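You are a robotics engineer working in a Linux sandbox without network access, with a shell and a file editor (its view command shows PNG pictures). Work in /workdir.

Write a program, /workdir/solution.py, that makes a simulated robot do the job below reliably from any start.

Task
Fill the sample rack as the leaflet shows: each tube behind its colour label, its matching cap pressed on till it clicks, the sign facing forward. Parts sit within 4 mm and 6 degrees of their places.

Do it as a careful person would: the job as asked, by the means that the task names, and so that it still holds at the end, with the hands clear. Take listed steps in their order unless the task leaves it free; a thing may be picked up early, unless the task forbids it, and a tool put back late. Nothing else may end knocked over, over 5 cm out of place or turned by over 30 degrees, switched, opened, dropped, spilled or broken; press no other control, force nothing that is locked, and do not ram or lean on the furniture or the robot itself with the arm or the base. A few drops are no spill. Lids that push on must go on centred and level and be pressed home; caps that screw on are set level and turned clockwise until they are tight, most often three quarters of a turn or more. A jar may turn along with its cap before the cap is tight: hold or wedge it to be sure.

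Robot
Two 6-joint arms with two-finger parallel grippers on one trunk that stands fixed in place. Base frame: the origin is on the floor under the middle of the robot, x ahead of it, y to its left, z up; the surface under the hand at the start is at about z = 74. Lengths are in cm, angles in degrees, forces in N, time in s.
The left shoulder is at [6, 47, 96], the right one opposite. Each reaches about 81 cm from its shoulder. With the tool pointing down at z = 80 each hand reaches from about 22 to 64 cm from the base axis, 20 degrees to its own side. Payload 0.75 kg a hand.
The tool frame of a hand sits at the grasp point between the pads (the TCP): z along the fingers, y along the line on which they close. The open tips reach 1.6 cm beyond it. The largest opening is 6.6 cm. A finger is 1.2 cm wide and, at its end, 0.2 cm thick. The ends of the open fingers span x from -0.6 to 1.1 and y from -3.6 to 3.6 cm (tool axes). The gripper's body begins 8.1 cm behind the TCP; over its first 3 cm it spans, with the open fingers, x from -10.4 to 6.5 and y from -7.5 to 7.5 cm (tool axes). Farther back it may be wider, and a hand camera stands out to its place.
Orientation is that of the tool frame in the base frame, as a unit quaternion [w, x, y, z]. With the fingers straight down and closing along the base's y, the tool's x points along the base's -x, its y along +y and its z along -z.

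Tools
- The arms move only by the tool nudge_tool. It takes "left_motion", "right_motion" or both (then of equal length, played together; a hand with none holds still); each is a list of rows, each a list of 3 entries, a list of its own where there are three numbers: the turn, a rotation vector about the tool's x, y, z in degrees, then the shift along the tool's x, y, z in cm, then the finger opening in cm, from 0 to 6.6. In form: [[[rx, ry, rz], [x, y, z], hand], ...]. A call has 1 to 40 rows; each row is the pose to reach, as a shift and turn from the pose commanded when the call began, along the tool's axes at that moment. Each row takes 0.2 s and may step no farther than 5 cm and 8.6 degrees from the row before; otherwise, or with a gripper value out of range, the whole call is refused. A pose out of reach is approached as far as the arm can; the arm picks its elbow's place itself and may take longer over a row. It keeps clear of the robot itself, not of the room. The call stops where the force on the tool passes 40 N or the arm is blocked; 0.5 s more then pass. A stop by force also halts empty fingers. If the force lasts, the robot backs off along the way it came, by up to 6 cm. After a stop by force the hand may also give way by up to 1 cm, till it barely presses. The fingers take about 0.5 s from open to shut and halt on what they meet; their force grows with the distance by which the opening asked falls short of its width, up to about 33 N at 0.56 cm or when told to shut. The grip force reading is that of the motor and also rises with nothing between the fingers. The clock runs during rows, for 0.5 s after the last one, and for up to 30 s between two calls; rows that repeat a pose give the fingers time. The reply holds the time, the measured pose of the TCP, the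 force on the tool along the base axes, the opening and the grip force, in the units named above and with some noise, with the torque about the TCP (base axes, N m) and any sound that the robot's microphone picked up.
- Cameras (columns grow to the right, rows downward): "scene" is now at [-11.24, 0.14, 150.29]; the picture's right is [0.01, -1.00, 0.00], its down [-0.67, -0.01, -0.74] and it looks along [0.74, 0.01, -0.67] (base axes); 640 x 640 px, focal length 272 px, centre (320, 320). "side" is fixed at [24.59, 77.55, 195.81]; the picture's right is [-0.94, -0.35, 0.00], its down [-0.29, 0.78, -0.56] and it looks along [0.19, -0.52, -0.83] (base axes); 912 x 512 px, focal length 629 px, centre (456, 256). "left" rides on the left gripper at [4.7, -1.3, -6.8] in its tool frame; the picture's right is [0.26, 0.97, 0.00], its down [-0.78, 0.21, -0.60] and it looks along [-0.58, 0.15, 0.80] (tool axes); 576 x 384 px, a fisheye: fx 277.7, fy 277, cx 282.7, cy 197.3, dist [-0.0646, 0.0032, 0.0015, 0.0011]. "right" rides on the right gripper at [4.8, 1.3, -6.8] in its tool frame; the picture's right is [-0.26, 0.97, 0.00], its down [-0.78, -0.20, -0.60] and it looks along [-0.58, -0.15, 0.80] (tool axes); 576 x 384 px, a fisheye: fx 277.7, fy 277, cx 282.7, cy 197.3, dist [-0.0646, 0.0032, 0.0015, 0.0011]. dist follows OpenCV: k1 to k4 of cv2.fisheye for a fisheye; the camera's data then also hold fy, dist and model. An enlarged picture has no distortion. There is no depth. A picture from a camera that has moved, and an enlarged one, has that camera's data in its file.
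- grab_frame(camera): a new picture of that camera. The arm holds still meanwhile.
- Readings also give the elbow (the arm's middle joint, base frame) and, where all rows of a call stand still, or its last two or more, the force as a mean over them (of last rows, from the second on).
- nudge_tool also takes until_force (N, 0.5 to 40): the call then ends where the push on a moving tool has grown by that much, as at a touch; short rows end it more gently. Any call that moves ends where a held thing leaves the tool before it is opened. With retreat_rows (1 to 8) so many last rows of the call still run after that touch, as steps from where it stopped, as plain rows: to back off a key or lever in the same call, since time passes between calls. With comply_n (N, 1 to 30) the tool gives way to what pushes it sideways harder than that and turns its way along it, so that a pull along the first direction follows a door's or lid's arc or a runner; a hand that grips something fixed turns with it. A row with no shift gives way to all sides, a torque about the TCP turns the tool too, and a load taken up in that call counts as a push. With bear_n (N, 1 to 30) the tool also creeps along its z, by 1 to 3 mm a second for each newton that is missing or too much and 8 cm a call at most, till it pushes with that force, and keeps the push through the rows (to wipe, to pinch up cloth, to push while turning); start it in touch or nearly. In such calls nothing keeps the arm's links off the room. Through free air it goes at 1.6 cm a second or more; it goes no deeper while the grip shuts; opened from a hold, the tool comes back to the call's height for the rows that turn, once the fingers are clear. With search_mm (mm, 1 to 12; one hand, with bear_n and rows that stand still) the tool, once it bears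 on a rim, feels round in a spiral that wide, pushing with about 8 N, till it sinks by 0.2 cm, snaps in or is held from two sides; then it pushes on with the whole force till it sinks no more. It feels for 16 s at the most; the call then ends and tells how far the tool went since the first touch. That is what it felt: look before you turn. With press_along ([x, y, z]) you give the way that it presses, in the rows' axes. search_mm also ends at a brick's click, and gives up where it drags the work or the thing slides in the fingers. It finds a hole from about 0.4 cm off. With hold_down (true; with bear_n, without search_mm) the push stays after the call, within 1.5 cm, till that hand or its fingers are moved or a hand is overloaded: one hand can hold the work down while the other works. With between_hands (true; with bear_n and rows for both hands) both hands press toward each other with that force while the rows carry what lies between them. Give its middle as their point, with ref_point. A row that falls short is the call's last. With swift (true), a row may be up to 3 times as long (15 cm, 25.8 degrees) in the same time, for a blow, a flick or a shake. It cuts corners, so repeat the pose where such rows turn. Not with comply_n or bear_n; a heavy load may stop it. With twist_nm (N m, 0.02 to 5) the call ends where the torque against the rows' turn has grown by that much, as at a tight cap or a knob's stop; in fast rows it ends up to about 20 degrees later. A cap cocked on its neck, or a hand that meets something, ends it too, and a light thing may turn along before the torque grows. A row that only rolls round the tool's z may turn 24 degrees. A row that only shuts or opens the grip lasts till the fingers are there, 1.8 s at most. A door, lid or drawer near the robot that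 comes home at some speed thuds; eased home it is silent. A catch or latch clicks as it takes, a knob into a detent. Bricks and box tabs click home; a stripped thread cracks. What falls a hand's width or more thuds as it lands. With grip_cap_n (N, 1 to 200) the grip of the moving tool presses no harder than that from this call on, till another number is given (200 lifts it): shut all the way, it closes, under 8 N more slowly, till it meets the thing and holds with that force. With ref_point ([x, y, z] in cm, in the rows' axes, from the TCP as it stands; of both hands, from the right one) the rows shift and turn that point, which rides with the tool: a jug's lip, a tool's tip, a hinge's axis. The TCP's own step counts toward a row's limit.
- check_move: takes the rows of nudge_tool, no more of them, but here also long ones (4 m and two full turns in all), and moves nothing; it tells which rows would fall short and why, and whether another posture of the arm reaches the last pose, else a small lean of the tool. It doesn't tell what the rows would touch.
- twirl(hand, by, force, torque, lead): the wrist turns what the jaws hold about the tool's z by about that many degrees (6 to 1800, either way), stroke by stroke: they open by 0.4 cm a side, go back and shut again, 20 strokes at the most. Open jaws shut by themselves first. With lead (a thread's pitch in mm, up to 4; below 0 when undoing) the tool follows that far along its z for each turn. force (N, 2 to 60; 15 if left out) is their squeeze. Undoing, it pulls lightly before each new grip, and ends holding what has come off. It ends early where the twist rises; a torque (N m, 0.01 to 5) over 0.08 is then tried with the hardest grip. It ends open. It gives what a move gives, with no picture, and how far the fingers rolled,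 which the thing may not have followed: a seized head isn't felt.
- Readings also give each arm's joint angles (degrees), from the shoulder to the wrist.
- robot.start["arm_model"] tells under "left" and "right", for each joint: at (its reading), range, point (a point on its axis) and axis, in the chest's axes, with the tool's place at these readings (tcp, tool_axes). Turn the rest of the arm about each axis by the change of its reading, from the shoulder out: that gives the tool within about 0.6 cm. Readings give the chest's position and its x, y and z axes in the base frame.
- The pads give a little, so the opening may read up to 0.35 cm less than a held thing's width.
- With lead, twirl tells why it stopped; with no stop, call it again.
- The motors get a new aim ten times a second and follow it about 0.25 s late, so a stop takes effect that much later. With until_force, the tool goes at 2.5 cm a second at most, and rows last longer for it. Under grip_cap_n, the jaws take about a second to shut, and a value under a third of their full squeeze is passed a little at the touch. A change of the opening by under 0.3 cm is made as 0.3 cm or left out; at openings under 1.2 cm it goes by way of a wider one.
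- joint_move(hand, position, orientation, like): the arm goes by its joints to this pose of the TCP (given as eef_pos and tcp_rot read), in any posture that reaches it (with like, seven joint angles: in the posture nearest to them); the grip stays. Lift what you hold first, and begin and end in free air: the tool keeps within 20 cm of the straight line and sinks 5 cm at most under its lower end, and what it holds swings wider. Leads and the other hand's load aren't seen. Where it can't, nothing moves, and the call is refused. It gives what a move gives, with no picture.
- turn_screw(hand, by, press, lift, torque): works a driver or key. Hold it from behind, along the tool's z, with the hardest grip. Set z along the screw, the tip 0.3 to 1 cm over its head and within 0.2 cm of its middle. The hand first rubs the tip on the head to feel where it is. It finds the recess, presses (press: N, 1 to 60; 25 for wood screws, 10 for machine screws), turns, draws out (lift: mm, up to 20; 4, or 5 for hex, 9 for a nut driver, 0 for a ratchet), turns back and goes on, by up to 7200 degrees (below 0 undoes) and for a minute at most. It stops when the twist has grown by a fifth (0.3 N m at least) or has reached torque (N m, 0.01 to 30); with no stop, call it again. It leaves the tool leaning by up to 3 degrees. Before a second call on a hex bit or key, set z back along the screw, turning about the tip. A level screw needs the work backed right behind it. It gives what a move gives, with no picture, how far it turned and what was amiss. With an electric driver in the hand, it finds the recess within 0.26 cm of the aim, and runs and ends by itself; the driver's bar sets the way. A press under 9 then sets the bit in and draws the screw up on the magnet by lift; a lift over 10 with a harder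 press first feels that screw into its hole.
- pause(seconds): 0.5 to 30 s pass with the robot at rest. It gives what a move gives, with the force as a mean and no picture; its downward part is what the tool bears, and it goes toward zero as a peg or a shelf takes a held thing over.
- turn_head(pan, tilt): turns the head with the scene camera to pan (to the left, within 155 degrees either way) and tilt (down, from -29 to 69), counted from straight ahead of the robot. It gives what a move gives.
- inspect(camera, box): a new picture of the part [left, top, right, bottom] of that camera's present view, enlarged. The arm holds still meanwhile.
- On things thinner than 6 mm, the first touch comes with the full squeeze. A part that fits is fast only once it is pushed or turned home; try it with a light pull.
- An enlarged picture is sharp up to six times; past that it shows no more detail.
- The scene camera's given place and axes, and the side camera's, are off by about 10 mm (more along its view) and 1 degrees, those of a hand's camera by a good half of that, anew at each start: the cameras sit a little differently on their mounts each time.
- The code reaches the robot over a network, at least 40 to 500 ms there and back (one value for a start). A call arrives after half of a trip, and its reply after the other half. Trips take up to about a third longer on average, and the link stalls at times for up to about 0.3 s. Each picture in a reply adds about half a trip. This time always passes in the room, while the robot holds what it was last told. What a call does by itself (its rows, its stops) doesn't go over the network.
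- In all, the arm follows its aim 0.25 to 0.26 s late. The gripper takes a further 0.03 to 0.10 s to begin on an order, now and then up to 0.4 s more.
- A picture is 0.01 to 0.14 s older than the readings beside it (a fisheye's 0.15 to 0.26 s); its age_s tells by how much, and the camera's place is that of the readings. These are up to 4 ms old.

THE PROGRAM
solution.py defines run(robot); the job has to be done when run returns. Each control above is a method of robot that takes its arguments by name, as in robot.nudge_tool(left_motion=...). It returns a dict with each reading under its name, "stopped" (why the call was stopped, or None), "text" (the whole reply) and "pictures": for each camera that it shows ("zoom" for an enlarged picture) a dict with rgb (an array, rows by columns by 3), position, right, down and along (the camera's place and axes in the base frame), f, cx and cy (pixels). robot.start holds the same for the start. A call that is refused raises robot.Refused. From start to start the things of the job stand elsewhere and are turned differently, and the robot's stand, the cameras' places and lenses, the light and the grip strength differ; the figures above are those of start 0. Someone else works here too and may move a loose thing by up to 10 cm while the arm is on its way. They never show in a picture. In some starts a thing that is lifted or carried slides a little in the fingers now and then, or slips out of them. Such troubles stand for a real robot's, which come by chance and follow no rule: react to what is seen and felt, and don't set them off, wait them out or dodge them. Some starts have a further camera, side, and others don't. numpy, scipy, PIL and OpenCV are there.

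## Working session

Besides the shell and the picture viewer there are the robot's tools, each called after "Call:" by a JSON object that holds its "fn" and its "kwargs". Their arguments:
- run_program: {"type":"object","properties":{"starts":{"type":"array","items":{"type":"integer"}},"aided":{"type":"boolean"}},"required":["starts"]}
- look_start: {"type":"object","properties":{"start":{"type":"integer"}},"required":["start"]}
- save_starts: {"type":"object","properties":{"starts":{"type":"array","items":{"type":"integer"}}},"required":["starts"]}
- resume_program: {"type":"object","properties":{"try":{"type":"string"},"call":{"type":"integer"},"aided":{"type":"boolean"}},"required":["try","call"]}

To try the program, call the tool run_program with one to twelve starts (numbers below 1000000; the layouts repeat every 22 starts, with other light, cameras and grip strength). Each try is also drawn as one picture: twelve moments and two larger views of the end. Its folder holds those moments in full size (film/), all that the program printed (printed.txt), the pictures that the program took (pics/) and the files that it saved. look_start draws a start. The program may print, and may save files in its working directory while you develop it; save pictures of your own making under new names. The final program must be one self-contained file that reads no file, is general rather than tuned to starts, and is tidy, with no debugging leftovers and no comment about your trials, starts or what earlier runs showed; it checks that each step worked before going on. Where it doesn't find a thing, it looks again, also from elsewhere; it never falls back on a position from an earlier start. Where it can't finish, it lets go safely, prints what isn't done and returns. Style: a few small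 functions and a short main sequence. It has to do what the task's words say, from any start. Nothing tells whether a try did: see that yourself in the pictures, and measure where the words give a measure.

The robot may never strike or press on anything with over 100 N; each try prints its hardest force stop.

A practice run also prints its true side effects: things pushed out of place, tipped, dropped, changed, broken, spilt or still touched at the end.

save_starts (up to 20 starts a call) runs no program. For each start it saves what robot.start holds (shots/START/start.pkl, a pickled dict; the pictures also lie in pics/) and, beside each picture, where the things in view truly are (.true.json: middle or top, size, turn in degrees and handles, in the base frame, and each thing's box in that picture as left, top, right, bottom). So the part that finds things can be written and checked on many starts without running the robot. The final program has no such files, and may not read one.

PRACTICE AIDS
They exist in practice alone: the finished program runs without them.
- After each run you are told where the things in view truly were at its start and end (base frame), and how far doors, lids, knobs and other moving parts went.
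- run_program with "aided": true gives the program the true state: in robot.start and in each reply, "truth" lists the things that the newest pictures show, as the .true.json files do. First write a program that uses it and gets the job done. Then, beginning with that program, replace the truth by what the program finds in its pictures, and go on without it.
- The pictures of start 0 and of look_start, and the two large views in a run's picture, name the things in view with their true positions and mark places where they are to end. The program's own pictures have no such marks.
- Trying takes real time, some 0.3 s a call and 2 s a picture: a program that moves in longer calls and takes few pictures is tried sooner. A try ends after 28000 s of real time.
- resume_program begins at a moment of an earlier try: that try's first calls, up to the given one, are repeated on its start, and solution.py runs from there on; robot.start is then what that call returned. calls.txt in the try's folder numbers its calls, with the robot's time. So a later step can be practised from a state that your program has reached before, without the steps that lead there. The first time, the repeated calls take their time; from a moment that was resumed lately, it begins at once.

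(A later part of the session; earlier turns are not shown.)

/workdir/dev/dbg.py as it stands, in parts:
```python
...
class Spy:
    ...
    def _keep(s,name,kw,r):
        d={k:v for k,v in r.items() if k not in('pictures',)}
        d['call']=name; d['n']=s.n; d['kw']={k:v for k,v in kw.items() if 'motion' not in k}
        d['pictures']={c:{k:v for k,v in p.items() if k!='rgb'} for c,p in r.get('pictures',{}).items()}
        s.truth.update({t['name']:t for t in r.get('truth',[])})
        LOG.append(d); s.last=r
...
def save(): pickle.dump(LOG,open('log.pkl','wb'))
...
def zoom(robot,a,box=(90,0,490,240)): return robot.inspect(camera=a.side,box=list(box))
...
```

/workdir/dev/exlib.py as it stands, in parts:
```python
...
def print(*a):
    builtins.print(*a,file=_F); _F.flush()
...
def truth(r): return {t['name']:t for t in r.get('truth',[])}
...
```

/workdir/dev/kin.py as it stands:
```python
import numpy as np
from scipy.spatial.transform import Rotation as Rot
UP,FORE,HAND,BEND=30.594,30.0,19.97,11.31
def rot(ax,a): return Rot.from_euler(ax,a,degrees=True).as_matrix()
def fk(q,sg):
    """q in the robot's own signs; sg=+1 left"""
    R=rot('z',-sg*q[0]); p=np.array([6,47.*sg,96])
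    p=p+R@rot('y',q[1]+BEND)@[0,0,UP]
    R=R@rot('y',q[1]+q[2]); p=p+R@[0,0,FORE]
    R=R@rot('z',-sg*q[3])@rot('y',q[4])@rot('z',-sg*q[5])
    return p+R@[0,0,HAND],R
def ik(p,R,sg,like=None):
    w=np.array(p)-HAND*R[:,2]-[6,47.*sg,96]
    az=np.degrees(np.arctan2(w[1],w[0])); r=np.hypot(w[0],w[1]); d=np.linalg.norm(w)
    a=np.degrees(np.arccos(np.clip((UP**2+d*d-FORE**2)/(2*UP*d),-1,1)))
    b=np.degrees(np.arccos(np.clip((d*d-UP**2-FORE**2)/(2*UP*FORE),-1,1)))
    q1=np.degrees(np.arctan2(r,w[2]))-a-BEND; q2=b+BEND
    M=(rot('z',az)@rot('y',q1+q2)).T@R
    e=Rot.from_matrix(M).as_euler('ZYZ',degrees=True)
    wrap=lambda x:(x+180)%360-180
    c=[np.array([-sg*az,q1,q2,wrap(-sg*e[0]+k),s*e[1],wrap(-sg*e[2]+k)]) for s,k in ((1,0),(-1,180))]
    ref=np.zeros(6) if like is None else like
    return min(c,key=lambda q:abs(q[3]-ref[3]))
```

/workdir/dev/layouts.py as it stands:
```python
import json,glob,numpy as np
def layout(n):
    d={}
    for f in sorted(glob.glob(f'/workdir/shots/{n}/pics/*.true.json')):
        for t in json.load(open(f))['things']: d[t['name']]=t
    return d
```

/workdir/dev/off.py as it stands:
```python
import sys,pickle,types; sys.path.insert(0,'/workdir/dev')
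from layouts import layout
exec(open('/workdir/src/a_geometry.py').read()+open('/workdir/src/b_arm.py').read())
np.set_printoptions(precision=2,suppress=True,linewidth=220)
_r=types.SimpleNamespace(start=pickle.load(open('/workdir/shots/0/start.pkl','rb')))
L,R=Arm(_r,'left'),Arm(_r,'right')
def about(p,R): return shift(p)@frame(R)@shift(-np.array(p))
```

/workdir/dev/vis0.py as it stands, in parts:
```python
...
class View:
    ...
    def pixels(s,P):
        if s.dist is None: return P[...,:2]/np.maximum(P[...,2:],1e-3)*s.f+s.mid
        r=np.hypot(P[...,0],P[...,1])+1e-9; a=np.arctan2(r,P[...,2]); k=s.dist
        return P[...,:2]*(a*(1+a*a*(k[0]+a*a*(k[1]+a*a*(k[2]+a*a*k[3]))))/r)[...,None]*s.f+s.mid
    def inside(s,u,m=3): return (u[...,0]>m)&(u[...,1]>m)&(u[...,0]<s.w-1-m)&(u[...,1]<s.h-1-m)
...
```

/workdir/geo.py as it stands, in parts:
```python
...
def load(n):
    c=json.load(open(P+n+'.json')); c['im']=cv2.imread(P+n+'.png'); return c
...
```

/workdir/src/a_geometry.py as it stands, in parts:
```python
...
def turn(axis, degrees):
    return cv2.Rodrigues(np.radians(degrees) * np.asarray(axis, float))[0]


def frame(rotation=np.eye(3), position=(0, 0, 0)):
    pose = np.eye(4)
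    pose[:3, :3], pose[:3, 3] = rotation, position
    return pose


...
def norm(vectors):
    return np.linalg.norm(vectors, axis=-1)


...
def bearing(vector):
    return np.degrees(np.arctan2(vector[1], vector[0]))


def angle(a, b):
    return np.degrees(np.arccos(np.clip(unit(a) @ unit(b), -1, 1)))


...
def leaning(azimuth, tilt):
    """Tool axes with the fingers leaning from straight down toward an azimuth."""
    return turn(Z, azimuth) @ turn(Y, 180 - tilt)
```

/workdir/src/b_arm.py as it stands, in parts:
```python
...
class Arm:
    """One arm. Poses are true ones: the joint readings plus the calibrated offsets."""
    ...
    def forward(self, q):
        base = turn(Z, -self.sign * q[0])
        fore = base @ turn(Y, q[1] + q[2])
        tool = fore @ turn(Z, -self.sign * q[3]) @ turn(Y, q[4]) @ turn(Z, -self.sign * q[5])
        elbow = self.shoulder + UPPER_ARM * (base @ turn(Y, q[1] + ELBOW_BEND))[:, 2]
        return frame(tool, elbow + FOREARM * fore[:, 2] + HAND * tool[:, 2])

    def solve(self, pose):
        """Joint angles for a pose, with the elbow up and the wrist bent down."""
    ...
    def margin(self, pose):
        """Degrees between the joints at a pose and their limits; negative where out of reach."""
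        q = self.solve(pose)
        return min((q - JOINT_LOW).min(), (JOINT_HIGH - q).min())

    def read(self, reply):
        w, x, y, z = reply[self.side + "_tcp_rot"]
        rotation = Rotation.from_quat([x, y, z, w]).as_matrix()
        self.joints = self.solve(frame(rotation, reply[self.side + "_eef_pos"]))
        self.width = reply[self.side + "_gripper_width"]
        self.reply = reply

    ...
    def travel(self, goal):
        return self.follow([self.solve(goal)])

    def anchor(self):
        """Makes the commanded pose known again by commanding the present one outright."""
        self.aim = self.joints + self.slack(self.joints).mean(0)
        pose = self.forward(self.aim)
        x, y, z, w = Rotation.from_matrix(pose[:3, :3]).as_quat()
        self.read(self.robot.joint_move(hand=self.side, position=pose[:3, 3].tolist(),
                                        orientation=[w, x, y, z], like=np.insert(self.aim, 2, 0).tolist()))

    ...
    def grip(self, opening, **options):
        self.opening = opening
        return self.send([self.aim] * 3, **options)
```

Call:
{"fn": "run_program", "kwargs": {"starts": [19], "aided": true}}

```text
start 19: the program ran to its end; ended at 255 s after 164 calls; force stops 0; side effects: bt yellow cap is still touched; picture: runs/018_start19/film.png
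truly, at the start (base frame, cm): sample rack middle [53.7, -1.3, 79.9], turned -88.0 degrees; black button tube middle [65.3, 37.8, 78.8], turned -74.0 degrees; red button tube middle [42.0, -13.3, 78.8], turned -108.0 degrees; blue button tube middle [49.9, 26.4, 78.8], turned -68.0 degrees; yellow button tube middle [52.6, -32.8, 78.8], turned 135.0 degrees; green button tube middle [62.2, 24.7, 78.8], turned -76.0 degrees; pink button tube middle [59.1, -35.6, 78.8], turned -93.0 degrees; orange button tube middle [66.2, 11.0, 78.8], turned -108.0 degrees; purple button tube middle [54.2, -20.8, 78.8], turned -60.0 degrees; header sign middle [74.3, 30.1, 79.2], turned -118.0 degrees; black tube cap middle [41.1, -27.8, 75.0], turned 75.0 degrees; red tube cap middle [34.8, 32.7, 75.0], turned -13.0 degrees; blue tube cap middle [53.7, -43.8, 75.0], turned 167.0 degrees; yellow tube cap middle [35.1, 10.4, 75.0], turned -120.0 degrees; green tube cap middle [45.1, -21.6, 75.0], turned 68.0 degrees; pink tube cap middle [45.9, 18.6, 75.0], turned -166.0 degrees
truly, at the end (base frame, cm): sample rack middle [53.7, -1.3, 79.9], turned -88.0 degrees; black button tube middle [65.3, 37.8, 78.8], turned -74.0 degrees; red button tube middle [42.0, -13.3, 78.8], turned -108.0 degrees; blue button tube middle [46.7, 11.4, 84.0], turned -88.0 degrees; yellow button tube middle [52.6, -32.8, 78.8], turned 135.0 degrees; green button tube middle [62.2, 24.7, 78.8], turned -76.0 degrees; pink button tube middle [59.1, -35.6, 78.8], turned -93.0 degrees; orange button tube middle [66.2, 11.0, 78.8], turned -108.0 degrees; purple button tube middle [54.2, -20.8, 78.8], turned -60.0 degrees; header sign middle [74.3, 30.1, 79.2], turned -118.0 degrees; black tube cap middle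 [41.1, -27.8, 75.0], turned 75.0 degrees; red tube cap middle [34.8, 32.7, 75.0], turned -13.0 degrees; blue tube cap middle [53.7, -43.8, 75.0], turned 167.0 degrees; yellow tube cap middle [48.7, 9.8, 87.8], turned -116.0 degrees; green tube cap middle [45.1, -21.6, 75.0], turned 68.0 degrees; pink tube cap middle [45.9, 18.6, 75.0], turned -166.0 degrees
```

```bash
cd /workdir && cut -c1-150 runs/018_start19/out.txt | head -62
```

```text
#9 12.7 at l [49.99 26.41 82.26] err [ 0.02  0.04 -0.09] [ 0.28  0.41 -0.31] u [ 0.05 -0.35  0.25 -0.26 -0.51  0.13] f [ 0.8 -0.3  5. ] w 5.0  
#11 14.2 shut l [50.   26.4  82.24] err [ 0.03  0.03 -0.11] [ 0.22  0.3  -0.2 ] u [ 0.03 -0.35  0.17 -0.17 -0.31 -0.07] f [0.5 1.2 6.1] w 2.54  
([50.1, 26.1, 92.6], 1, [87.9, 97.4], -68.0)
-- 0 0
#22 hover foot [ 0.03 -0.43  1.01] true [0.04 0.55] 11 0.5 2.54  
#23 slid foot [ 0.14 -0.09 -0.3 ] true [0.14 0.9 ] 12 -0.8 2.54  
#24 level foot [-0.02 -0.09 -2.19] true [ 0.   -0.01] 1 -2.3 2.54  
#25 out foot [ 0.43 -0.05  3.32] true [ 0.35 -0.11] 1 3.2 2.54  
-- 0.3 0
#31 hover foot [ 0.2  -0.47  0.97] true [0.25 0.47] 12 0.5 2.54  
#32 slid foot [ 0.26 -0.11 -0.25] true [0.28 0.89] 12 -0.7 2.54  
#33 level foot [ 0.21 -0.09 -2.35] true [ 0.14 -0.02] 3 -2.5 2.54  
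#34 out foot [ 0.04 -0.12  3.17] true [-0.07 -0.08] 3 3.0 2.54  
-- -0.3 0
#38 hover foot [-0.29 -0.46  0.8 ] true [-0.31  0.51] 12 0.4 2.54  
#39 slid foot [ 0.06 -0.11 -0.24] true [-0.    0.91] 12 -0.7 2.54  
#40 level foot [-0.17 -0.12 -2.02] true [-0.21 -0.07] 0 -2.1 2.54  
#41 out foot [0.03 0.19 3.19] true [0.01 0.13] 1 3.1 2.54  
-- 0 0.3
#44 hover foot [-0.   -0.1   1.06] true [0.06 0.83] 12 0.6 2.54  
#45 slid foot [-0.06 -0.01 -0.43] true [0.07 0.98] 12 -0.9 2.54  
#46 level foot [-0.05 -0.02 -2.14] true [-0.06  0.06] 1 -2.2 2.54  
#47 out foot [-0.01  0.07  2.98] true [0.01 0.13] 1 2.9 2.54  
-- 0 -0.3
#51 hover foot [ 0.09 -0.69  0.89] true [0.16 0.26] 12 0.4 2.54  
#52 slid foot [ 0.14 -0.1  -0.44] true [0.14 0.9 ] 12 -0.9 2.54  
#53 level foot [ 0.09 -0.22 -2.1 ] true [-0.01 -0.15] 2 -2.2 2.54  
#54 out foot [0.08 0.04 3.05] true [0.01 0.13] 1 3.0 2.54  
-- 0.2 0.2
#57 hover foot [ 0.24 -0.22  0.84] true [0.27 0.75] 12 0.4 2.54  
#58 slid foot [ 0.14 -0.09 -0.38] true [0.14 0.9 ] 12 -0.8 2.54  
#59 level foot [ 0.23 -0.07 -2.14] true [ 0.14 -0.02] 2 -2.2 2.54  
#60 out foot [ 0.07 -0.01  3.13] true [ 0.   -0.01] 2 3.0 2.54  
-- -0.2 -0.2
#63 hover foot [-0.25 -0.61  0.93] true [-0.32  0.37] 12 0.5 2.54  
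#64 slid foot [ 0.06 -0.11 -0.41] true [-0.    0.91] 12 -0.9 2.54  
#65 level foot [ 0.03 -0.14 -1.94] true [-0.07 -0.08] 2 -2.0 2.54  
#66 out foot [-0.05  0.07  3.07] true [-0.2   0.07] 2 2.9 2.54  
-- 0 0
#69 hover foot [-0.   -0.44  0.86] true [-0.03  0.49] 12 0.4 2.54  
#70 slid foot [ 0.09 -0.05 -0.47] true [0.07 0.98] 12 -0.9 2.54  
#71 level foot [ 0.02 -0.15 -2.32] true [-0.07 -0.08] 2 -2.4 2.54  
#72 out foot [ 0.13 -0.06  3.24] true [ 0.07 -0.09] 2 3.1 2.54  
#76 hover foot [ 0.04 -0.52  0.81] true [0.03 0.41] 12 0.4 2.54  
#77 slid foot [ 0.03 -0.07 -0.36] true [-0.    0.91] 12 -0.8 2.54  
#78 level foot [-0.02 -0.11 -2.52] true [ 0.   -0.01] 2 -2.6 2.54  
#79 open foot [-0.06 -0.   -2.65] true [-0.14 -0.  ] 0 -2.6 4.54  
#80 up foot [ 0.09 -0.27  3.72] true [-0.14 -0.  ] 0 -2.6 4.54  
[48.81  9.91 84.5 ] ([48.7, 10.0, 79.8], 0, [75.0, 84.5], -81.0)
#85 145.0 at l [34.97 10.5  75.84] err [-0.08  0.04 -0.15] [-0.03  0.19  0.01] u [ 0.14 -0.07 -0.12 -0.71 -0.3   0.76] f [-0.7  1.   4.7] w 5.24  
#87 146.4 shut l [35.05 10.48 75.82] err [ 0.    0.02 -0.17] [-0.01 -0.21  0.18] u [ 0.03 -0.14 -0.14  0.84  0.02 -0.87] f [-1.8  4.2  5.9] w 3.02  
([35.2, 10.4, 75.0], 0, [74.0, 75.9], -120.0)
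([35.1, 10.3, 91.3], 0, [90.3, 92.2], -120.0)
-- 0 0
#95 hover foot [-0.02  0.52  0.9 ] true [-0.03  0.49] 12 0.5 3.02  
#96 slid foot [ 0.04 -0.32 -0.37] true [ 0.05 -0.37] 11 -0.7 3.02  
#97 level foot [-0.01  0.02 -1.01] true [-0.01 -0.15] 1 -1.0 3.02  
   tube ([48.7, 9.9, 79.8], 1, [75.0, 84.5], -83.0)
#99 out foot [0.01 0.04 2.  ] true [-0.01 -0.15] 1 2.0 3.02  
-- 0.3 0
#102 hover foot [0.33 0.42 0.94] true [0.32 0.39] 12 0.6 3.02  
#103 slid foot [ 0.44 -0.06 -0.21] true [ 0.35 -0.11] 12 -0.5 3.01  
```

```bash
cd /workdir && cut -c1-150 runs/018_start19/out.txt | tail -n +63 | grep -v hover
```

```text
#104 level foot [ 0.45 -0.06 -0.8 ] true [ 0.42 -0.18] 9 -1.0 3.01  
   tube ([48.8, 9.8, 79.8], 3, [75.0, 84.6], -80.0)
#106 out foot [0.   0.08 2.02] true [-0.07 -0.08] 8 1.8 3.01  
-- -0.3 0
#115 slid foot [0.69 0.55 1.09] true [0.61 0.51] 12 0.8 2.99  heard: snap
#116 level foot [ 0.58 -0.29  1.23] true [ 0.4  -0.47] 7 1.2 2.98  
   tube ([48.3, 9.5, 82.3], 7, [77.3, 87.2], -83.0)
#118 out foot [ 0.41 -0.13  1.15] true [ 0.41 -0.32] 7 1.2 2.99  
-- 0 0.3
#124 slid foot [0.8  0.71 0.84] true [0.69 0.72] 21 0.5 2.99  
#125 level foot [ 0.86 -0.62  0.99] true [ 0.8  -0.78] 17 0.9 2.99  
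   tube ([47.7, 9.5, 82.4], 17, [77.3, 87.5], -85.0)
#127 out foot [-0.08  0.01  2.07] true [-0.08 -0.22] 20 1.8 2.99  
-- 0 -0.3
#135 slid foot [-0.53 -0.86 -1.62] true [-0.48 -0.83] 32 -2.0 2.99  
#136 level foot [-0.51 -1.01 -1.78] true [-0.44 -1.19] 33 -2.3 2.98  
   tube ([45.7, 10.9, 80.2], 33, [75.2, 85.2], -88.0)
#138 out foot [-0.1   0.    1.95] true [-0.08 -0.22] 32 1.5 2.98  
-- 0.2 0.2
#146 slid foot [ 0.17 -0.41 -0.61] true [ 0.19 -0.38] 34 -1.0 2.98  
#147 level foot [ 0.02 -0.85 -1.12] true [ 0.07 -1.01] 34 -1.6 2.98  
   tube ([46.2, 10.7, 81.0], 34, [76.0, 86.0], -88.0)
#149 out foot [ 0.02 -0.11  2.28] true [-0.02 -0.29] 34 1.7 2.98  
-- -0.2 -0.2
#153 slid foot [-0.38 -0.78 -0.74] true [-0.33 -0.7 ] 36 -1.1 2.98  
#154 level foot [-0.29 -0.5  -1.11] true [-0.25 -0.63] 34 -1.6 2.98  
   tube ([46.1, 11.2, 81.0], 34, [76.0, 86.0], -88.0)
#156 out foot [-0.1   0.06  1.88] true [-0.15 -0.14] 34 1.4 2.98  
-- 0 0
#160 slid foot [-0.03 -0.56 -0.47] true [ 0.04 -0.51] 36 -0.9 2.98  
#161 level foot [-0.12 -0.55 -1.15] true [-0.12 -0.78] 35 -1.7 2.98  
   tube ([46.2, 11.1, 81.0], 35, [76.0, 85.9], -89.0)
#163 out foot [-0.02  0.02  1.91] true [-0.01 -0.15] 35 1.4 2.98  
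```

```bash
cd /workdir && python3 - <<'EOF'
import cv2,numpy as np,pickle
ims=[]
for n in range(22):
    s=pickle.load(open(f'shots/{n}/start.pkl','rb')); p=s['pictures']['scene']; im=p['rgb'][...,::-1]
    ims.append(im[215:455,110:530]); print(n,round(p['f']),np.round(p['position'],1),s['head pan, tilt'] if 'head pan, tilt' in s else '',end=' | ')
ims+=[ims[0]*0]*2
cv2.imwrite('v/m.png',np.vstack([np.hstack(ims[i*4:i*4+4]) for i in range(6)]))
print(s.keys(),p.keys())
EOF
```

```text
0 272 [-1.120e+01  1.000e-01  1.503e+02] [0.9, 42.3] | 1 245 [-11.1  -0.2 150.5] [-1.0, 40.8] | 2 252 [-13.2   0.9 147.7] [6.6, 59.3] | 3 260 [-11.4  -1.8 150.3] [-11.2, 42.0] | 4 325 [-12.1   1.2 149.1] [7.8, 50.0] | 5 250 [-13.1  -1.2 147.9] [-9.0, 57.8] | 6 284 [-11.7  -0.7 149.6] [-4.4, 46.3] | 7 277 [-12.1   0.3 148.9] [2.2, 50.8] | 8 265 [-11.7  -0.9 149.5] [-5.8, 46.9] | 9 243 [-12.4   0.9 148.6] [6.0, 53.0] | 10 282 [-11.2   0.6 150.4] [3.4, 41.6] | 11 262 [-12.8   0.  148.1] [0.2, 56.6] | 12 318 [-11.2  -1.1 150.5] [-6.6, 41.0] | 13 282 [-11.5   0.3 149.8] [1.9, 45.2] | 14 330 [-11.1  -0.3 150.6] [-1.9, 40.6] | 15 283 [-11.1   0.9 150.6] [5.2, 40.4] | 16 265 [-12.5  -0.3 148.5] [-2.4, 54.0] | 17 241 [-13.4  -1.8 147.8] [-14.1, 59.1] | 18 249 [-12.   -0.7 149.1] [-4.6, 49.9] | 19 263 [-11.4  -0.6 150. ] [-3.6, 44.1] | 20 259 [-12.6  -0.7 148.4] [-4.8, 54.6] | 21 282 [-12.2   0.4 148.8] [2.4, 51.5] | dict_keys(['stopped', 'text', 'time_s', 'left_eef_pos', 'left_tcp_rot', 'left_ft_force', 'left_moment', 'left_gripper_width', 'left_grip_force', 'left_joint angles', 'left_elbow', 'right_eef_pos', 'right_tcp_rot', 'right_ft_force', 'right_moment', 'right_gripper_width', 'right_grip_force', 'right_joint angles', 'right_elbow', 'chest position', 'chest axes', 'head pan, tilt', 'pictures',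 'arm_model']) dict_keys(['position', 'right', 'down', 'along', 'f', 'cx', 'cy', 'age_s', 'rgb'])
```

View /workdir/v/m.png

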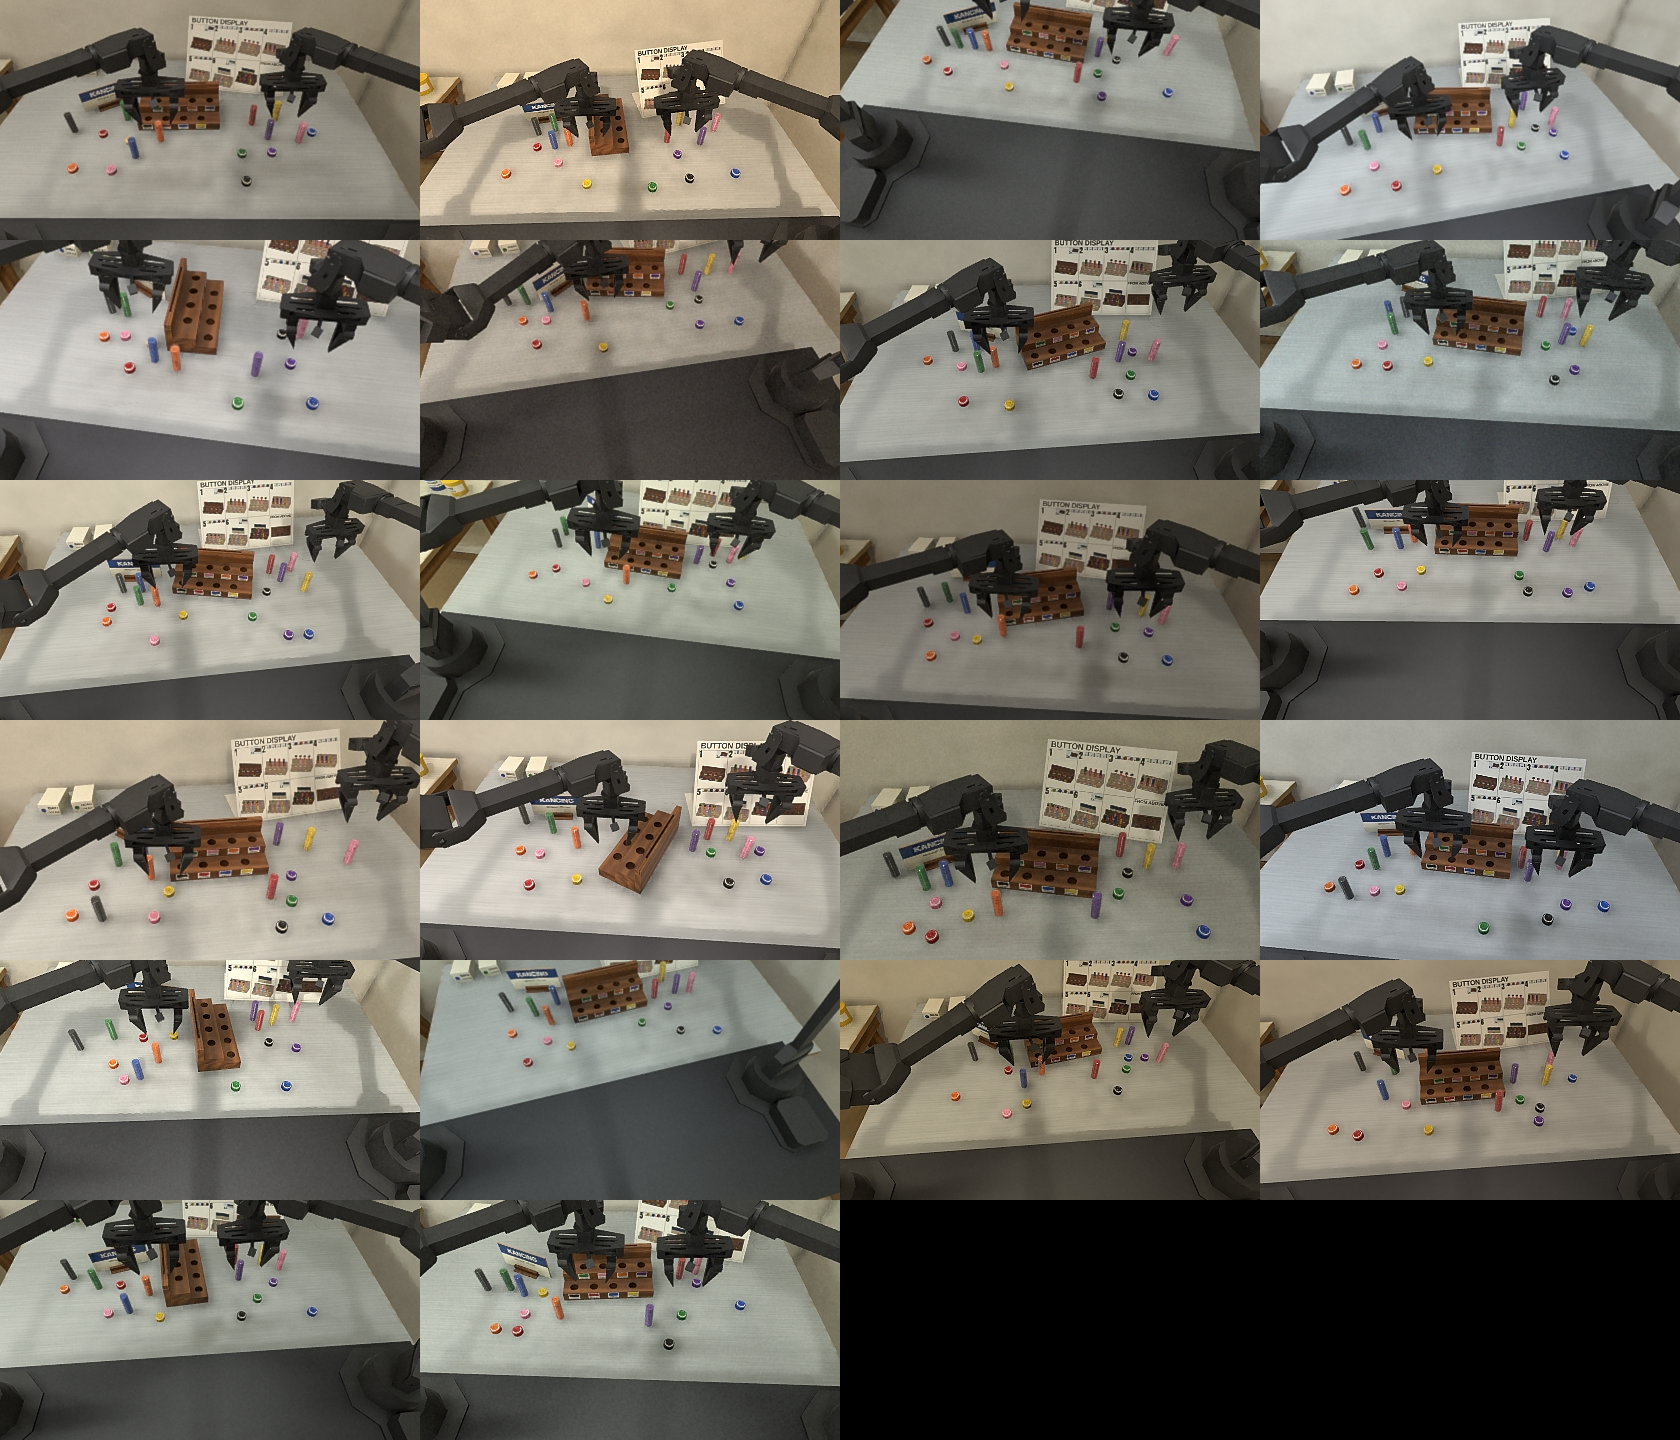

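```bash
cd /workdir && cat a5.py a7.py | cut -c1-260; ls runs/007_start7/pics | head -20; cat dev/e4.py | cut -c1-220 | head -40
```

```text
import pickle,sys,warnings; warnings.simplefilter('ignore'); sys.path.insert(0,'dev')
from vis0 import *
from kin import *
from scipy.optimize import least_squares
np.set_printoptions(precision=2,suppress=True,linewidth=200)
obs=[o for o in pickle.load(open('obs2.pkl','rb')) if o['info']['frac']>.62 and o['info']['good'].sum()>250 and o['side']!='scene']
def levers(q,sg):
    a=np.radians([q[1]+BEND,q[1]+q[2]]); p,R=fk(q,sg); Rz=rot('z',-sg*q[0]); t=(Rz.T@R[:,2])[0]
    return np.sin(a[0]),np.sin(a[1]),t
for run in sorted({o['run'] for o in obs}):
  for side,sg in (('left',1),('right',-1)):
    O=[o for o in obs if o['run']==run and o['side']==side]
    for o in O: o['qq']=ik(o['tool'][:3,3],o['tool'][:3,:3],sg,o['q'])
    M0=inv(O[0]['tool'])@O[0]['pose']
    def pred(x,o,mode):
        d=x[:6].copy(); s=levers(o['qq'],sg)
        if mode>=1: d[1]+=x[15]*s[0]+x[16]*s[1]; d[2]+=x[17]*s[1]+x[18]*s[2]; d[4]+=x[19]*s[2]
        if mode>=2: d+=x[20:26]*np.tanh((o['qc']-o['qq'])*5)
        p,R=fk(o['qq']+d,sg); return frame(R,p)
    def res(x,mode):
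        out=[]
        for o in O:
            K=o['K']@twist([0,0,x[12],x[13],x[14],0])
            e=untwist(inv(pred(x,o,mode)@M0@twist(x[6:12]))@K@inv(o['T'])); out.append(e*[1,1,1,3,3,3])
        return np.r_[np.concatenate(out),x[12:15]*[.5,3,3],x[:12]*.02,x[15:]*.02]
    for mode in (0,1,2):
        r=least_squares(res,np.zeros(26),args=(mode,),loss='soft_l1',f_scale=.3); x=r.x
        e=r.fun[:6*len(O)].reshape(-1,6)/[1,1,1,3,3,3]
        print(run[-7:],side,len(O),'dq',x[:6],'mount',x[6:12],'rms',np.sqrt((e**2).mean(0)), x[15:20] if mode else '',x[20:] if mode>1 else '')
    E=np.array([np.r_[np.degrees(Rot.from_matrix(pred(x,o,2)[:3,:3]@o['tool'][:3,:3].T).as_rotvec()),pred(x,o,2)[:3,3]-o['tool'][:3,3]] for o in O]); print('   tool err mean',E.mean(0),'sd',E.std(0))
import pickle,sys,warnings; warnings.simplefilter('ignore'); sys.path.insert(0,'dev')
from vis0 import *
import vis0
from scipy.optimize import least_squares
np.set_printoptions(precision=3,suppress=True,linewidth=200)
data=pickle.load(open('fing.pkl','rb'))
he={('runs/007_start11','left'):[0.27,-0.78,-0.38,-0.02,-0.1,-1.83],('runs/007_start11','right'):[-0.33,0.29,-0.59,-0.56,-0.16,-0.98],('runs/007_start19','left'):[0.41,-0.04,0.86,0.1,-0.1,-0.11],('runs/007_start19','right'):[0.34,1.13,0.22,-0.35,-0.18,0.14],('
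obs=pickle.load(open('obs2.pkl','rb')); keys=list(he)
M0={k:[inv(o['tool'])@o['pose'] for o in obs if (o['run'],o['side'])==k][0] for k in keys}
d=[d for d in data if d['key']==keys[2]][0]; v=d['v']; M=M0[keys[2]]@twist(he[keys[2]])
def ray(x,y): return M[:3,:3]@np.r_[((np.array([x,y])+.5)/1.35-.5+[0,150]-v.mid)/v.f,1]
c=M[:3,3]
def on_y(px,y): r=ray(*px); return c+r*(y-c[1])/r[1]
for n,a,b in (('top',(252,76),(471,128)),('low',(252,104),(456,150)),('A',(60,445),(521,445))): print(n,on_y(a,-3.3),on_y(b,3.3))
def lines(g,w):
    x1,x2,z1,xa,t,xb,yb=g; out=[]
    for s in (-1,1):
        for a,b,inw,n in (((x2,0,z1),(xa,0,-3),(1,1,0),24),((x1,t,z1),(xb,yb,-1.5),(-1,-1,0),20),((x1,0,z1),(x2,0,z1),(0,1,-1),3)):
            a,b,inw=[np.array(p,float)*[1,s,1] for p in (a,b,inw)]
            for k in (np.arange(n)+1)/(n+1): out.append(np.r_[a+(b-a)*k+[0,s*w/2,0],unit(b-a),inw])
    return np.array(out)
g=np.array([.35,-.3,1.6,-.9,.15,1.,1.7]); X=np.array([he[k] for k in keys]); X0=X.copy()
for reach in (14,10,8,5,4,3,2,2):
    O=[]
    for d in data:
        i=keys.index(d['key']); T=inv(M0[d['key']]@twist(X[i])); E=lines(g,d['w']); u,n=contour(d['v'],T,E)
        F=cv2.GaussianBlur(d['v'].rgb.astype(np.float32),(0,0),.7)
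        off,st=find_edges(F,u,n,np.ones(len(u),int),reach); ok=(st>.25)&d['v'].inside(u)
        O.append((d,i,u+n*off[:,None],n,ok))
    def res(x):
        g=x[:7]; X=x[7:].reshape(6,6); out=[((X-X0)*[3,3,3,8,8,8]).ravel()*.5]
        for d,i,u,n,ok in O:
            p=d['v'].pixels(app(inv(M0[d['key']]@twist(X[i])),lines(g,d['w'])[:,:3])); out.append((((p-u)*n).sum(1))[ok])
        return np.concatenate(out)
    r=least_squares(res,np.r_[g,X.ravel()],loss='cauchy',f_scale=reach/6); g=r.x[:7]; X=r.x[7:].reshape(6,6)
    print(reach,g,np.median(abs(r.fun[36:])),np.mean(abs(r.fun[36:])<.7))
print(X-X0)
ims=[]
for d,i,u,n,ok in O[::3]:
    p=d['v'].pixels(app(inv(M0[d['key']]@twist(X[i])),lines(g,d['w'])[:,:3]))
    ims.append(draw(d['v'],dict(u=p,good=abs(((p-u)*n).sum(1))<.7))[170:480,30:540])
cv2.imwrite('v/a.png',np.vstack([np.hstack(ims[:3]),np.hstack(ims[3:])]))
000_left.json
000_left.png
000_right.json
000_right.png
000_scene.json
000_scene.png
000_side.json
000_side.png
003_scene.json
003_scene.png
004_zoom.json
004_zoom.png
005_zoom.json
005_zoom.png
006_zoom.json
006_zoom.png
009_zoom.json
009_zoom.png
012_zoom.json
012_zoom.png
def run(robot):
    A={'left':Arm(robot,'left'),'right':Arm(robot,'right')}
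    keep(robot.start,'start')
    T=truth(robot.start); rk=T['sample rack']; c=np.array(rk['centre'])
    rng=np.random.default_rng(int(robot.start['left_eef_pos'][0]*100))
    tall=[np.array(t['centre']) for n,t in T.items() if 'button' in n]
    home=lambda a,sg: a.goq(ik([28,sg*45,103],tool_rot(0,0),sg),tag='home')
    for side,sg in (('left',1),('right',-1)): home(A[side],sg)
    keep(robot.grab_frame(camera='scene'),'scene')
    v=robot.start['pictures']['scene']
    def scene(p,half):
        d=np.array(p)-v['position']; u=[v['cx']+v['f']*d@v['right']/(d@v['along']),v['cy']+v['f']*d@v['down']/(d@v['along'])]
        return keep(robot.inspect(camera='scene',box=[int(u[0]-half),int(u[1]-half),int(u[0]+half),int(u[1]+half)]),'scenezoom')
    scene(c,55); scene([50,32,77],90); scene([50,-28,77],90)
    for side,sg in (('left',1),('right',-1)):
        a=A[side]
        a.goq(ik([30,sg*30,100],tool_rot(-sg*30,-25),sg),tag='cal')
        for w in (6.6,4.5,2.5,0.5):
            a.go(grip=w,hold=4,tag='open'); keep(robot.inspect(camera=side,box=[90,40,490,380]),'fingers '+side)
        a.grip=6.6; n=0
        while n<26:
            low=n>=20
            p=np.array([rng.uniform(27,33),sg*rng.uniform(5,40),rng.uniform(79,84)]) if low else np.array([rng.uniform(28,52),sg*rng.uniform(-3,45),rng.uniform(91,100)])
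            if low and min(np.linalg.norm((t-p)[:2]) for t in tall)<13: continue
            az=np.degrees(np.arctan2(c[1]-p[1],c[0]-p[0]))+rng.uniform(-25,25); R=tool_rot(az,rng.uniform(0,30))
            if np.linalg.norm(p-HAND*R[:,2]-a.sh)>58.5: continue
            q=ik(p,R,sg)
            if q[4]<15 or abs(q[3])>70 or abs(q[5])>110: continue
            if n==20: a.goq(ik([28,sg*25,98],tool_rot(0,0),sg),tag='via')
            if low and n>20: a.go(a.cp+[0,0,12],tag='via')
            if low: a.goq(ik(p+[0,0,12],R,sg),tag='via')
            a.goq(q,hold=3,tag='pose'); n+=1
            keep(robot.inspect(camera=side,box=[90,0,490,240]),'rack '+side)
        a.go(a.cp+[0,0,15]); home(a,sg)
    save()
```

```bash
cd /workdir && cat > m3.py <<'EOF'
import json,pickle,numpy as np,cv2,sys
sys.path.insert(0,'dev'); from vis0 import *
np.set_printoptions(precision=2,suppress=True,linewidth=220)
D={}
g=np.array([(x,y,74) for x in range(24,70,2) for y in range(-44,45,2)],float)
for n in range(22):
    s=pickle.load(open(f'shots/{n}/start.pkl','rb'))
    for cam,p in s['pictures'].items():
        v=View(p); P=app(inv(v.pose),g); u=v.pixels(P); ok=v.inside(u)&(P[:,2]>1); c=v.rgb[u[ok,1].astype(int),u[ok,0].astype(int)].astype(float)
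        l=c.sum(1); w=np.median(c[(l>np.percentile(l,60))&(l<np.percentile(l,90))],0)
        for t in json.load(open(f'shots/{n}/pics/000_{cam}.true.json'))['things']:
            a,b,c_,d=t['box']; cx,cy,hw,hh=(a+c_)/2,(b+d)/2,(c_-a)*.15,(d-b)*.15
            if 'sign' in t['name'] or min(a,b)<3 or c_>v.w-3 or d>v.h-3: continue
            px=v.rgb[int(cy-hh):int(cy+hh)+1,int(cx-hw):int(cx+hw)+1].reshape(-1,3)/w
            D.setdefault(t['name'],[]).append(np.median(px,0))
im=np.full((800,1600,3),255,np.uint8)
for k,v in D.items():
    v=np.array(v); print(k,len(v),np.median(v,0))
    for c in v:
        L=np.log(c+.05); a,b=(L[0]-L[1]),( (L[0]+L[1])/2-L[2]); col=tuple(int(x) for x in np.median(v,0)[::-1]*190)
        cv2.circle(im,(int(300+a*220),int(450-b*220)),3,col,-1 if 'button' in k else 1)
        cv2.circle(im,(int(1200+np.degrees(np.arctan2(b,a))*2.1),int(790-c.max()*500)),3,col,-1 if 'button' in k else 1)
cv2.imwrite('v/m.png',im)
EOF
python3 m3.py
```

```text
Traceback (most recent call last):
  File "/workdir/m3.py", line 12, in <module>
    a,b,c_,d=t['box']; cx,cy,hw,hh=(a+c_)/2,(b+d)/2,(c_-a)*.15,(d-b)*.15
             ~^^^^^^^
KeyError: 'box'
```

View /workdir/v/m.png

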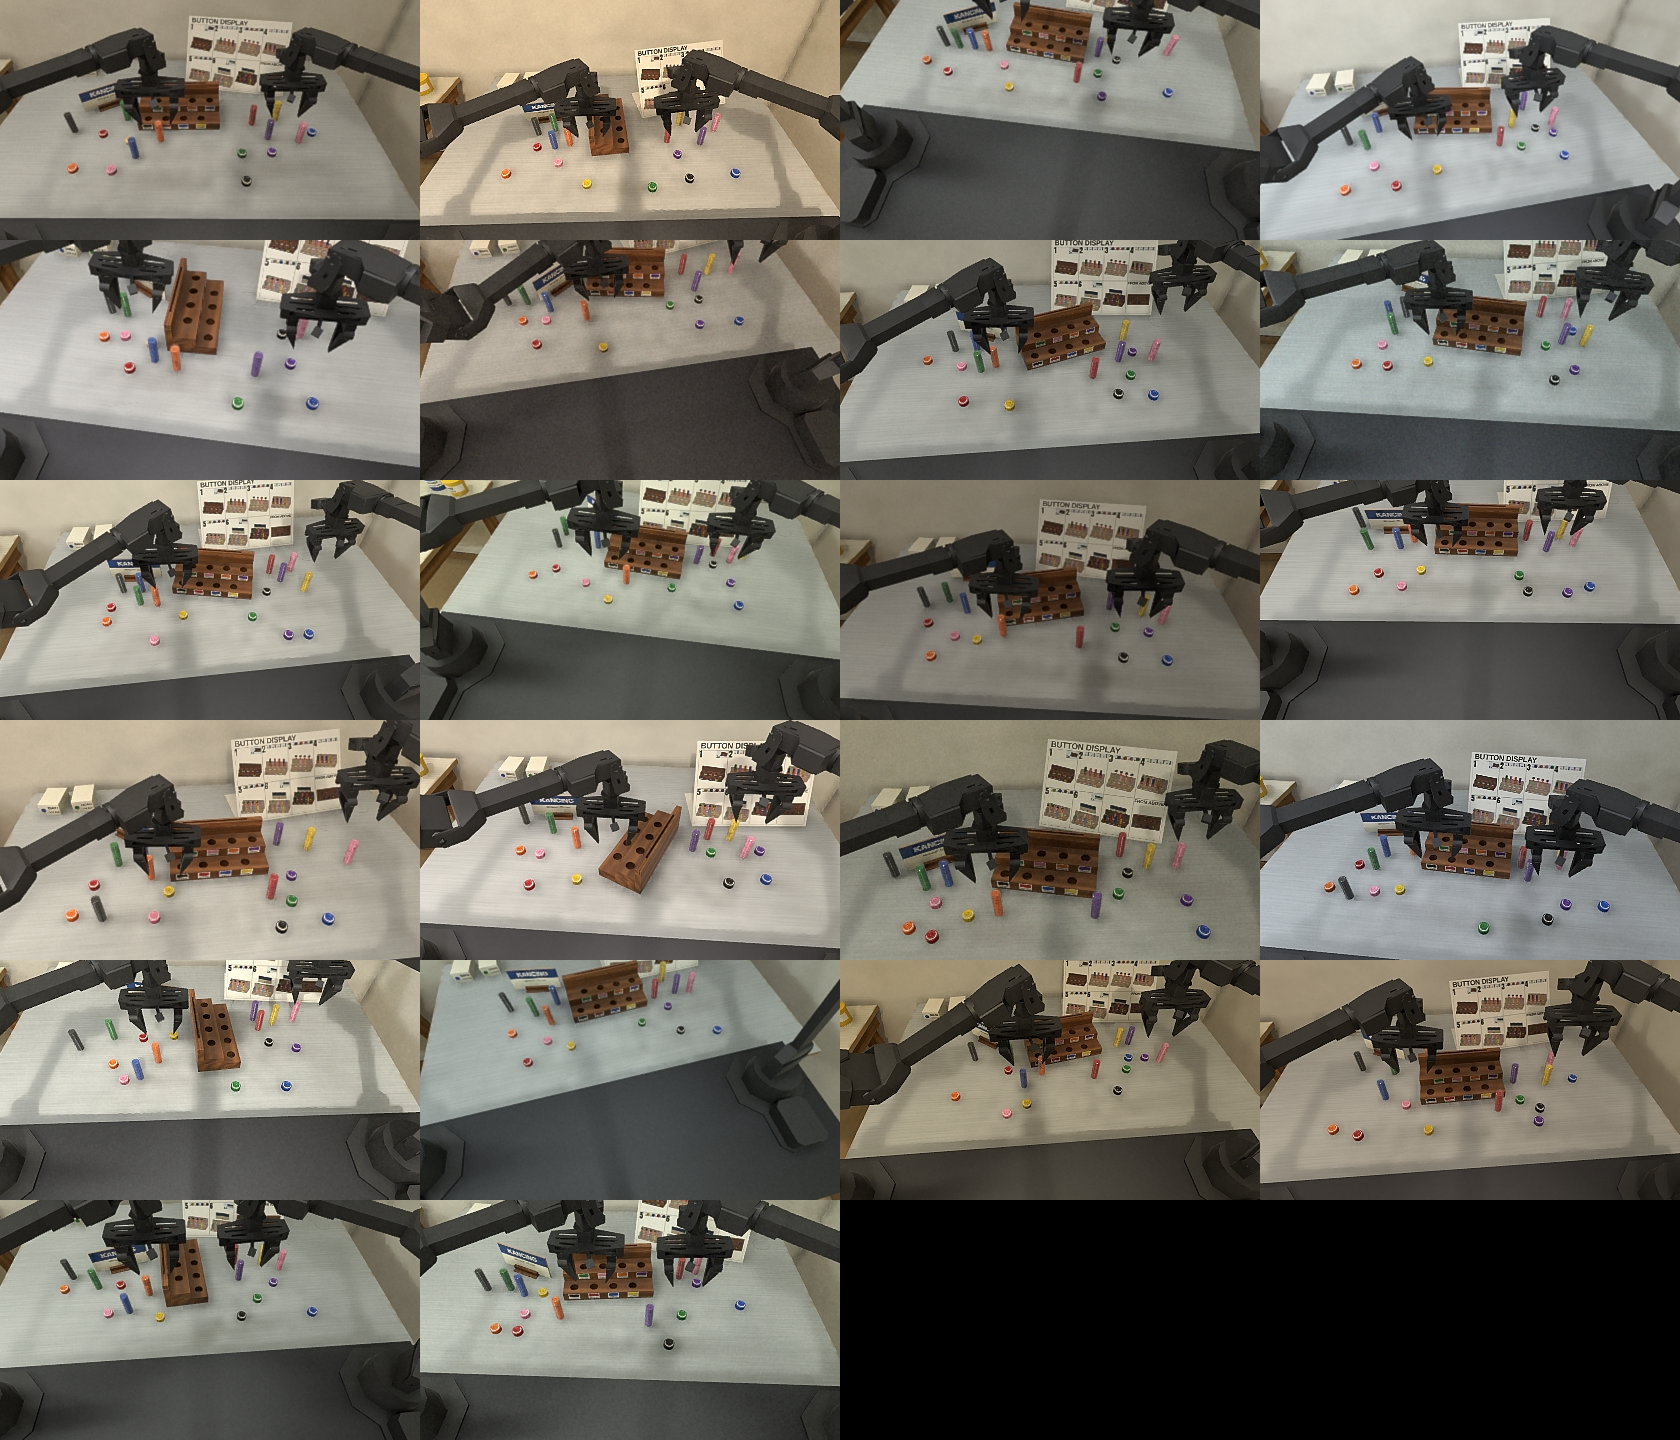

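```bash
cd /workdir && python3 - <<'EOF'
import re
s=open('dev/dbg.py').read()
s=s.replace("d['pictures']={c:{k:v for k,v in p.items() if k!='rgb'} for c,p in r.get('pictures',{}).items()}",
"d['pictures']={c:{**p,'rgb':cv2.imencode('.png',p['rgb'][...,::-1])[1]} if KEEP else {k:v for k,v in p.items() if k!='rgb'} for c,p in r.get('pictures',{}).items()}")
s=s.replace("LOG=[]","LOG=[]; KEEP=False")
open('dev/dbg.py','w').write(s)
EOF
cat > dev/e11.py <<'EOF'
def viewpoints(arm, target, count):
    """Tool poses above the table that look at a target from postures as unlike as possible."""
    poses = []
    for x, y, z, aside in itertools.product((26, 34, 42, 50), (0, 12, 24, 36), (93, 102), (-25, 0, 25)):
        place = np.array([x, arm.sign * y, z])
        sight = target - place
        tilt = min(angle(sight, -Z) - 20, 40)
        pose = frame(leaning(bearing(sight), tilt) @ turn(Z, aside), place)
        if arm.margin(pose) > 5 and 22 < norm(sight) < 42 and abs(arm.solve(pose)[3:]).max() < 100:
            poses.append(pose)
    joints, chosen = np.array([arm.solve(pose) for pose in poses]), [0]
    while len(chosen) < count:
        chosen.append(norm((joints[:, None] - joints[chosen]) / joints.std(0)).min(1).argmax())
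    return [poses[i] for i in sorted(chosen, key=lambda i: joints[i, 0])]
def run(robot):
    robot=Spy(robot); A=Arm(robot,'left'),Arm(robot,'right')
    home=lambda a: a.travel(frame(leaning(0,0),[28,47*a.sign,106]))
    for a in A: a.anchor(); home(a)
    robot.turn_head(pan=0,tilt=48)
    v=robot.grab_frame(camera='scene')['pictures']['scene']; c=np.array(robot.truth['sample rack']['centre'])
    def scene(p,half):
        d=np.array(p)-v['position']; h=half*v['f']/(d@v['along']); u=[v['cx']+v['f']*d@v['right']/(d@v['along']),v['cy']+v['f']*d@v['down']/(d@v['along'])]
        return robot.inspect(camera='scene',box=[int(u[0]-h),int(u[1]-h),int(u[0]+h),int(u[1]+h)])
    scene([45,32,77],34); scene([45,-32,77],34); scene([50,0,77],34)
    for a in A:
        a.travel(frame(leaning(0,-20),[30,35*a.sign,100]))
        for w in (1.5,4,6.6): a.grip(w); zoom(robot,a,(90,40,490,380))
        for P in viewpoints(a,c,8): a.travel(P); zoom(robot,a,(90,0,490,240))
        for x,y in ((36,14),(36,36),(52,32)):
            p=np.array([x,y*a.sign,102]); a.travel(frame(leaning(bearing(p-a.shoulder),15),p)); robot.grab_frame(camera=a.side)
        home(a)
    save()
EOF
cat > m2.py <<'EOF'
exec(open('dev/off.py').read()); exec(open('dev/e11.py').read())
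for n in range(22):
    c=np.array(layout(n)['sample rack']['centre'])
    for a in (L,R):
        P=viewpoints(a,c,8); q=np.array([a.solve(p) for p in P])
        low=min(a.forward(q[i]+(q[i+1]-q[i])*k)[2,3] for i in range(7) for k in np.linspace(0,1,9))
        print(n,a.side,q.std(0),round(low,1)) if n%4==0 or low<90 else 0
for x,y in ((36,14),(36,36),(52,32)):
    p=np.array([x,y,102]); print(L.solve(frame(leaning(bearing(p-L.shoulder),15),p)))
print(L.solve(frame(leaning(0,-20),[30,35,100])),L.solve(frame(leaning(0,0),[28,47,106])))
EOF
python3 m2.py; cat src/a_geometry.py src/b_arm.py dev/dbg.py dev/e11.py > solution.py
```

```text
0 left [24.7  22.58 35.69 36.25 24.62 68.92] 93.0
0 right [17.97  9.46 19.77 29.17 16.63 44.76] 92.6
4 left [27.06 21.72 27.24 34.55 21.06 59.46] 92.4
4 right [14.82  9.36 18.75 27.11 15.95 41.11] 92.4
8 left [17.64 11.5  23.43 32.07 17.08 57.03] 92.5
8 right [29.49 19.81 26.76 38.3  17.46 72.19] 93.0
12 left [17.72 11.59 23.87 31.44 17.54 55.8 ] 92.4
12 right [29.69 18.05 27.39 37.23 21.76 68.57] 93.0
16 left [20.48 14.22 24.3  33.44 20.79 68.59] 93.0
16 right [29.09 19.38 29.01 34.58 18.35 73.23] 93.0
20 left [26.07 18.34 27.64 36.39 18.92 65.9 ] 93.0
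20 right [20.41 17.46 26.97 30.73 22.75 52.83] 92.5
[47.73  7.1  90.06  0.   67.84  0.  ]
[ 20.14 -16.5  116.44   0.    65.06  -0.  ]
[18.06 14.46 79.86  0.   70.68 -0.  ]
[ 21.27  -3.7  108.29   7.14  94.11  20.61] [ -0.   -26.46 115.62  -0.    90.84  -0.  ]
```

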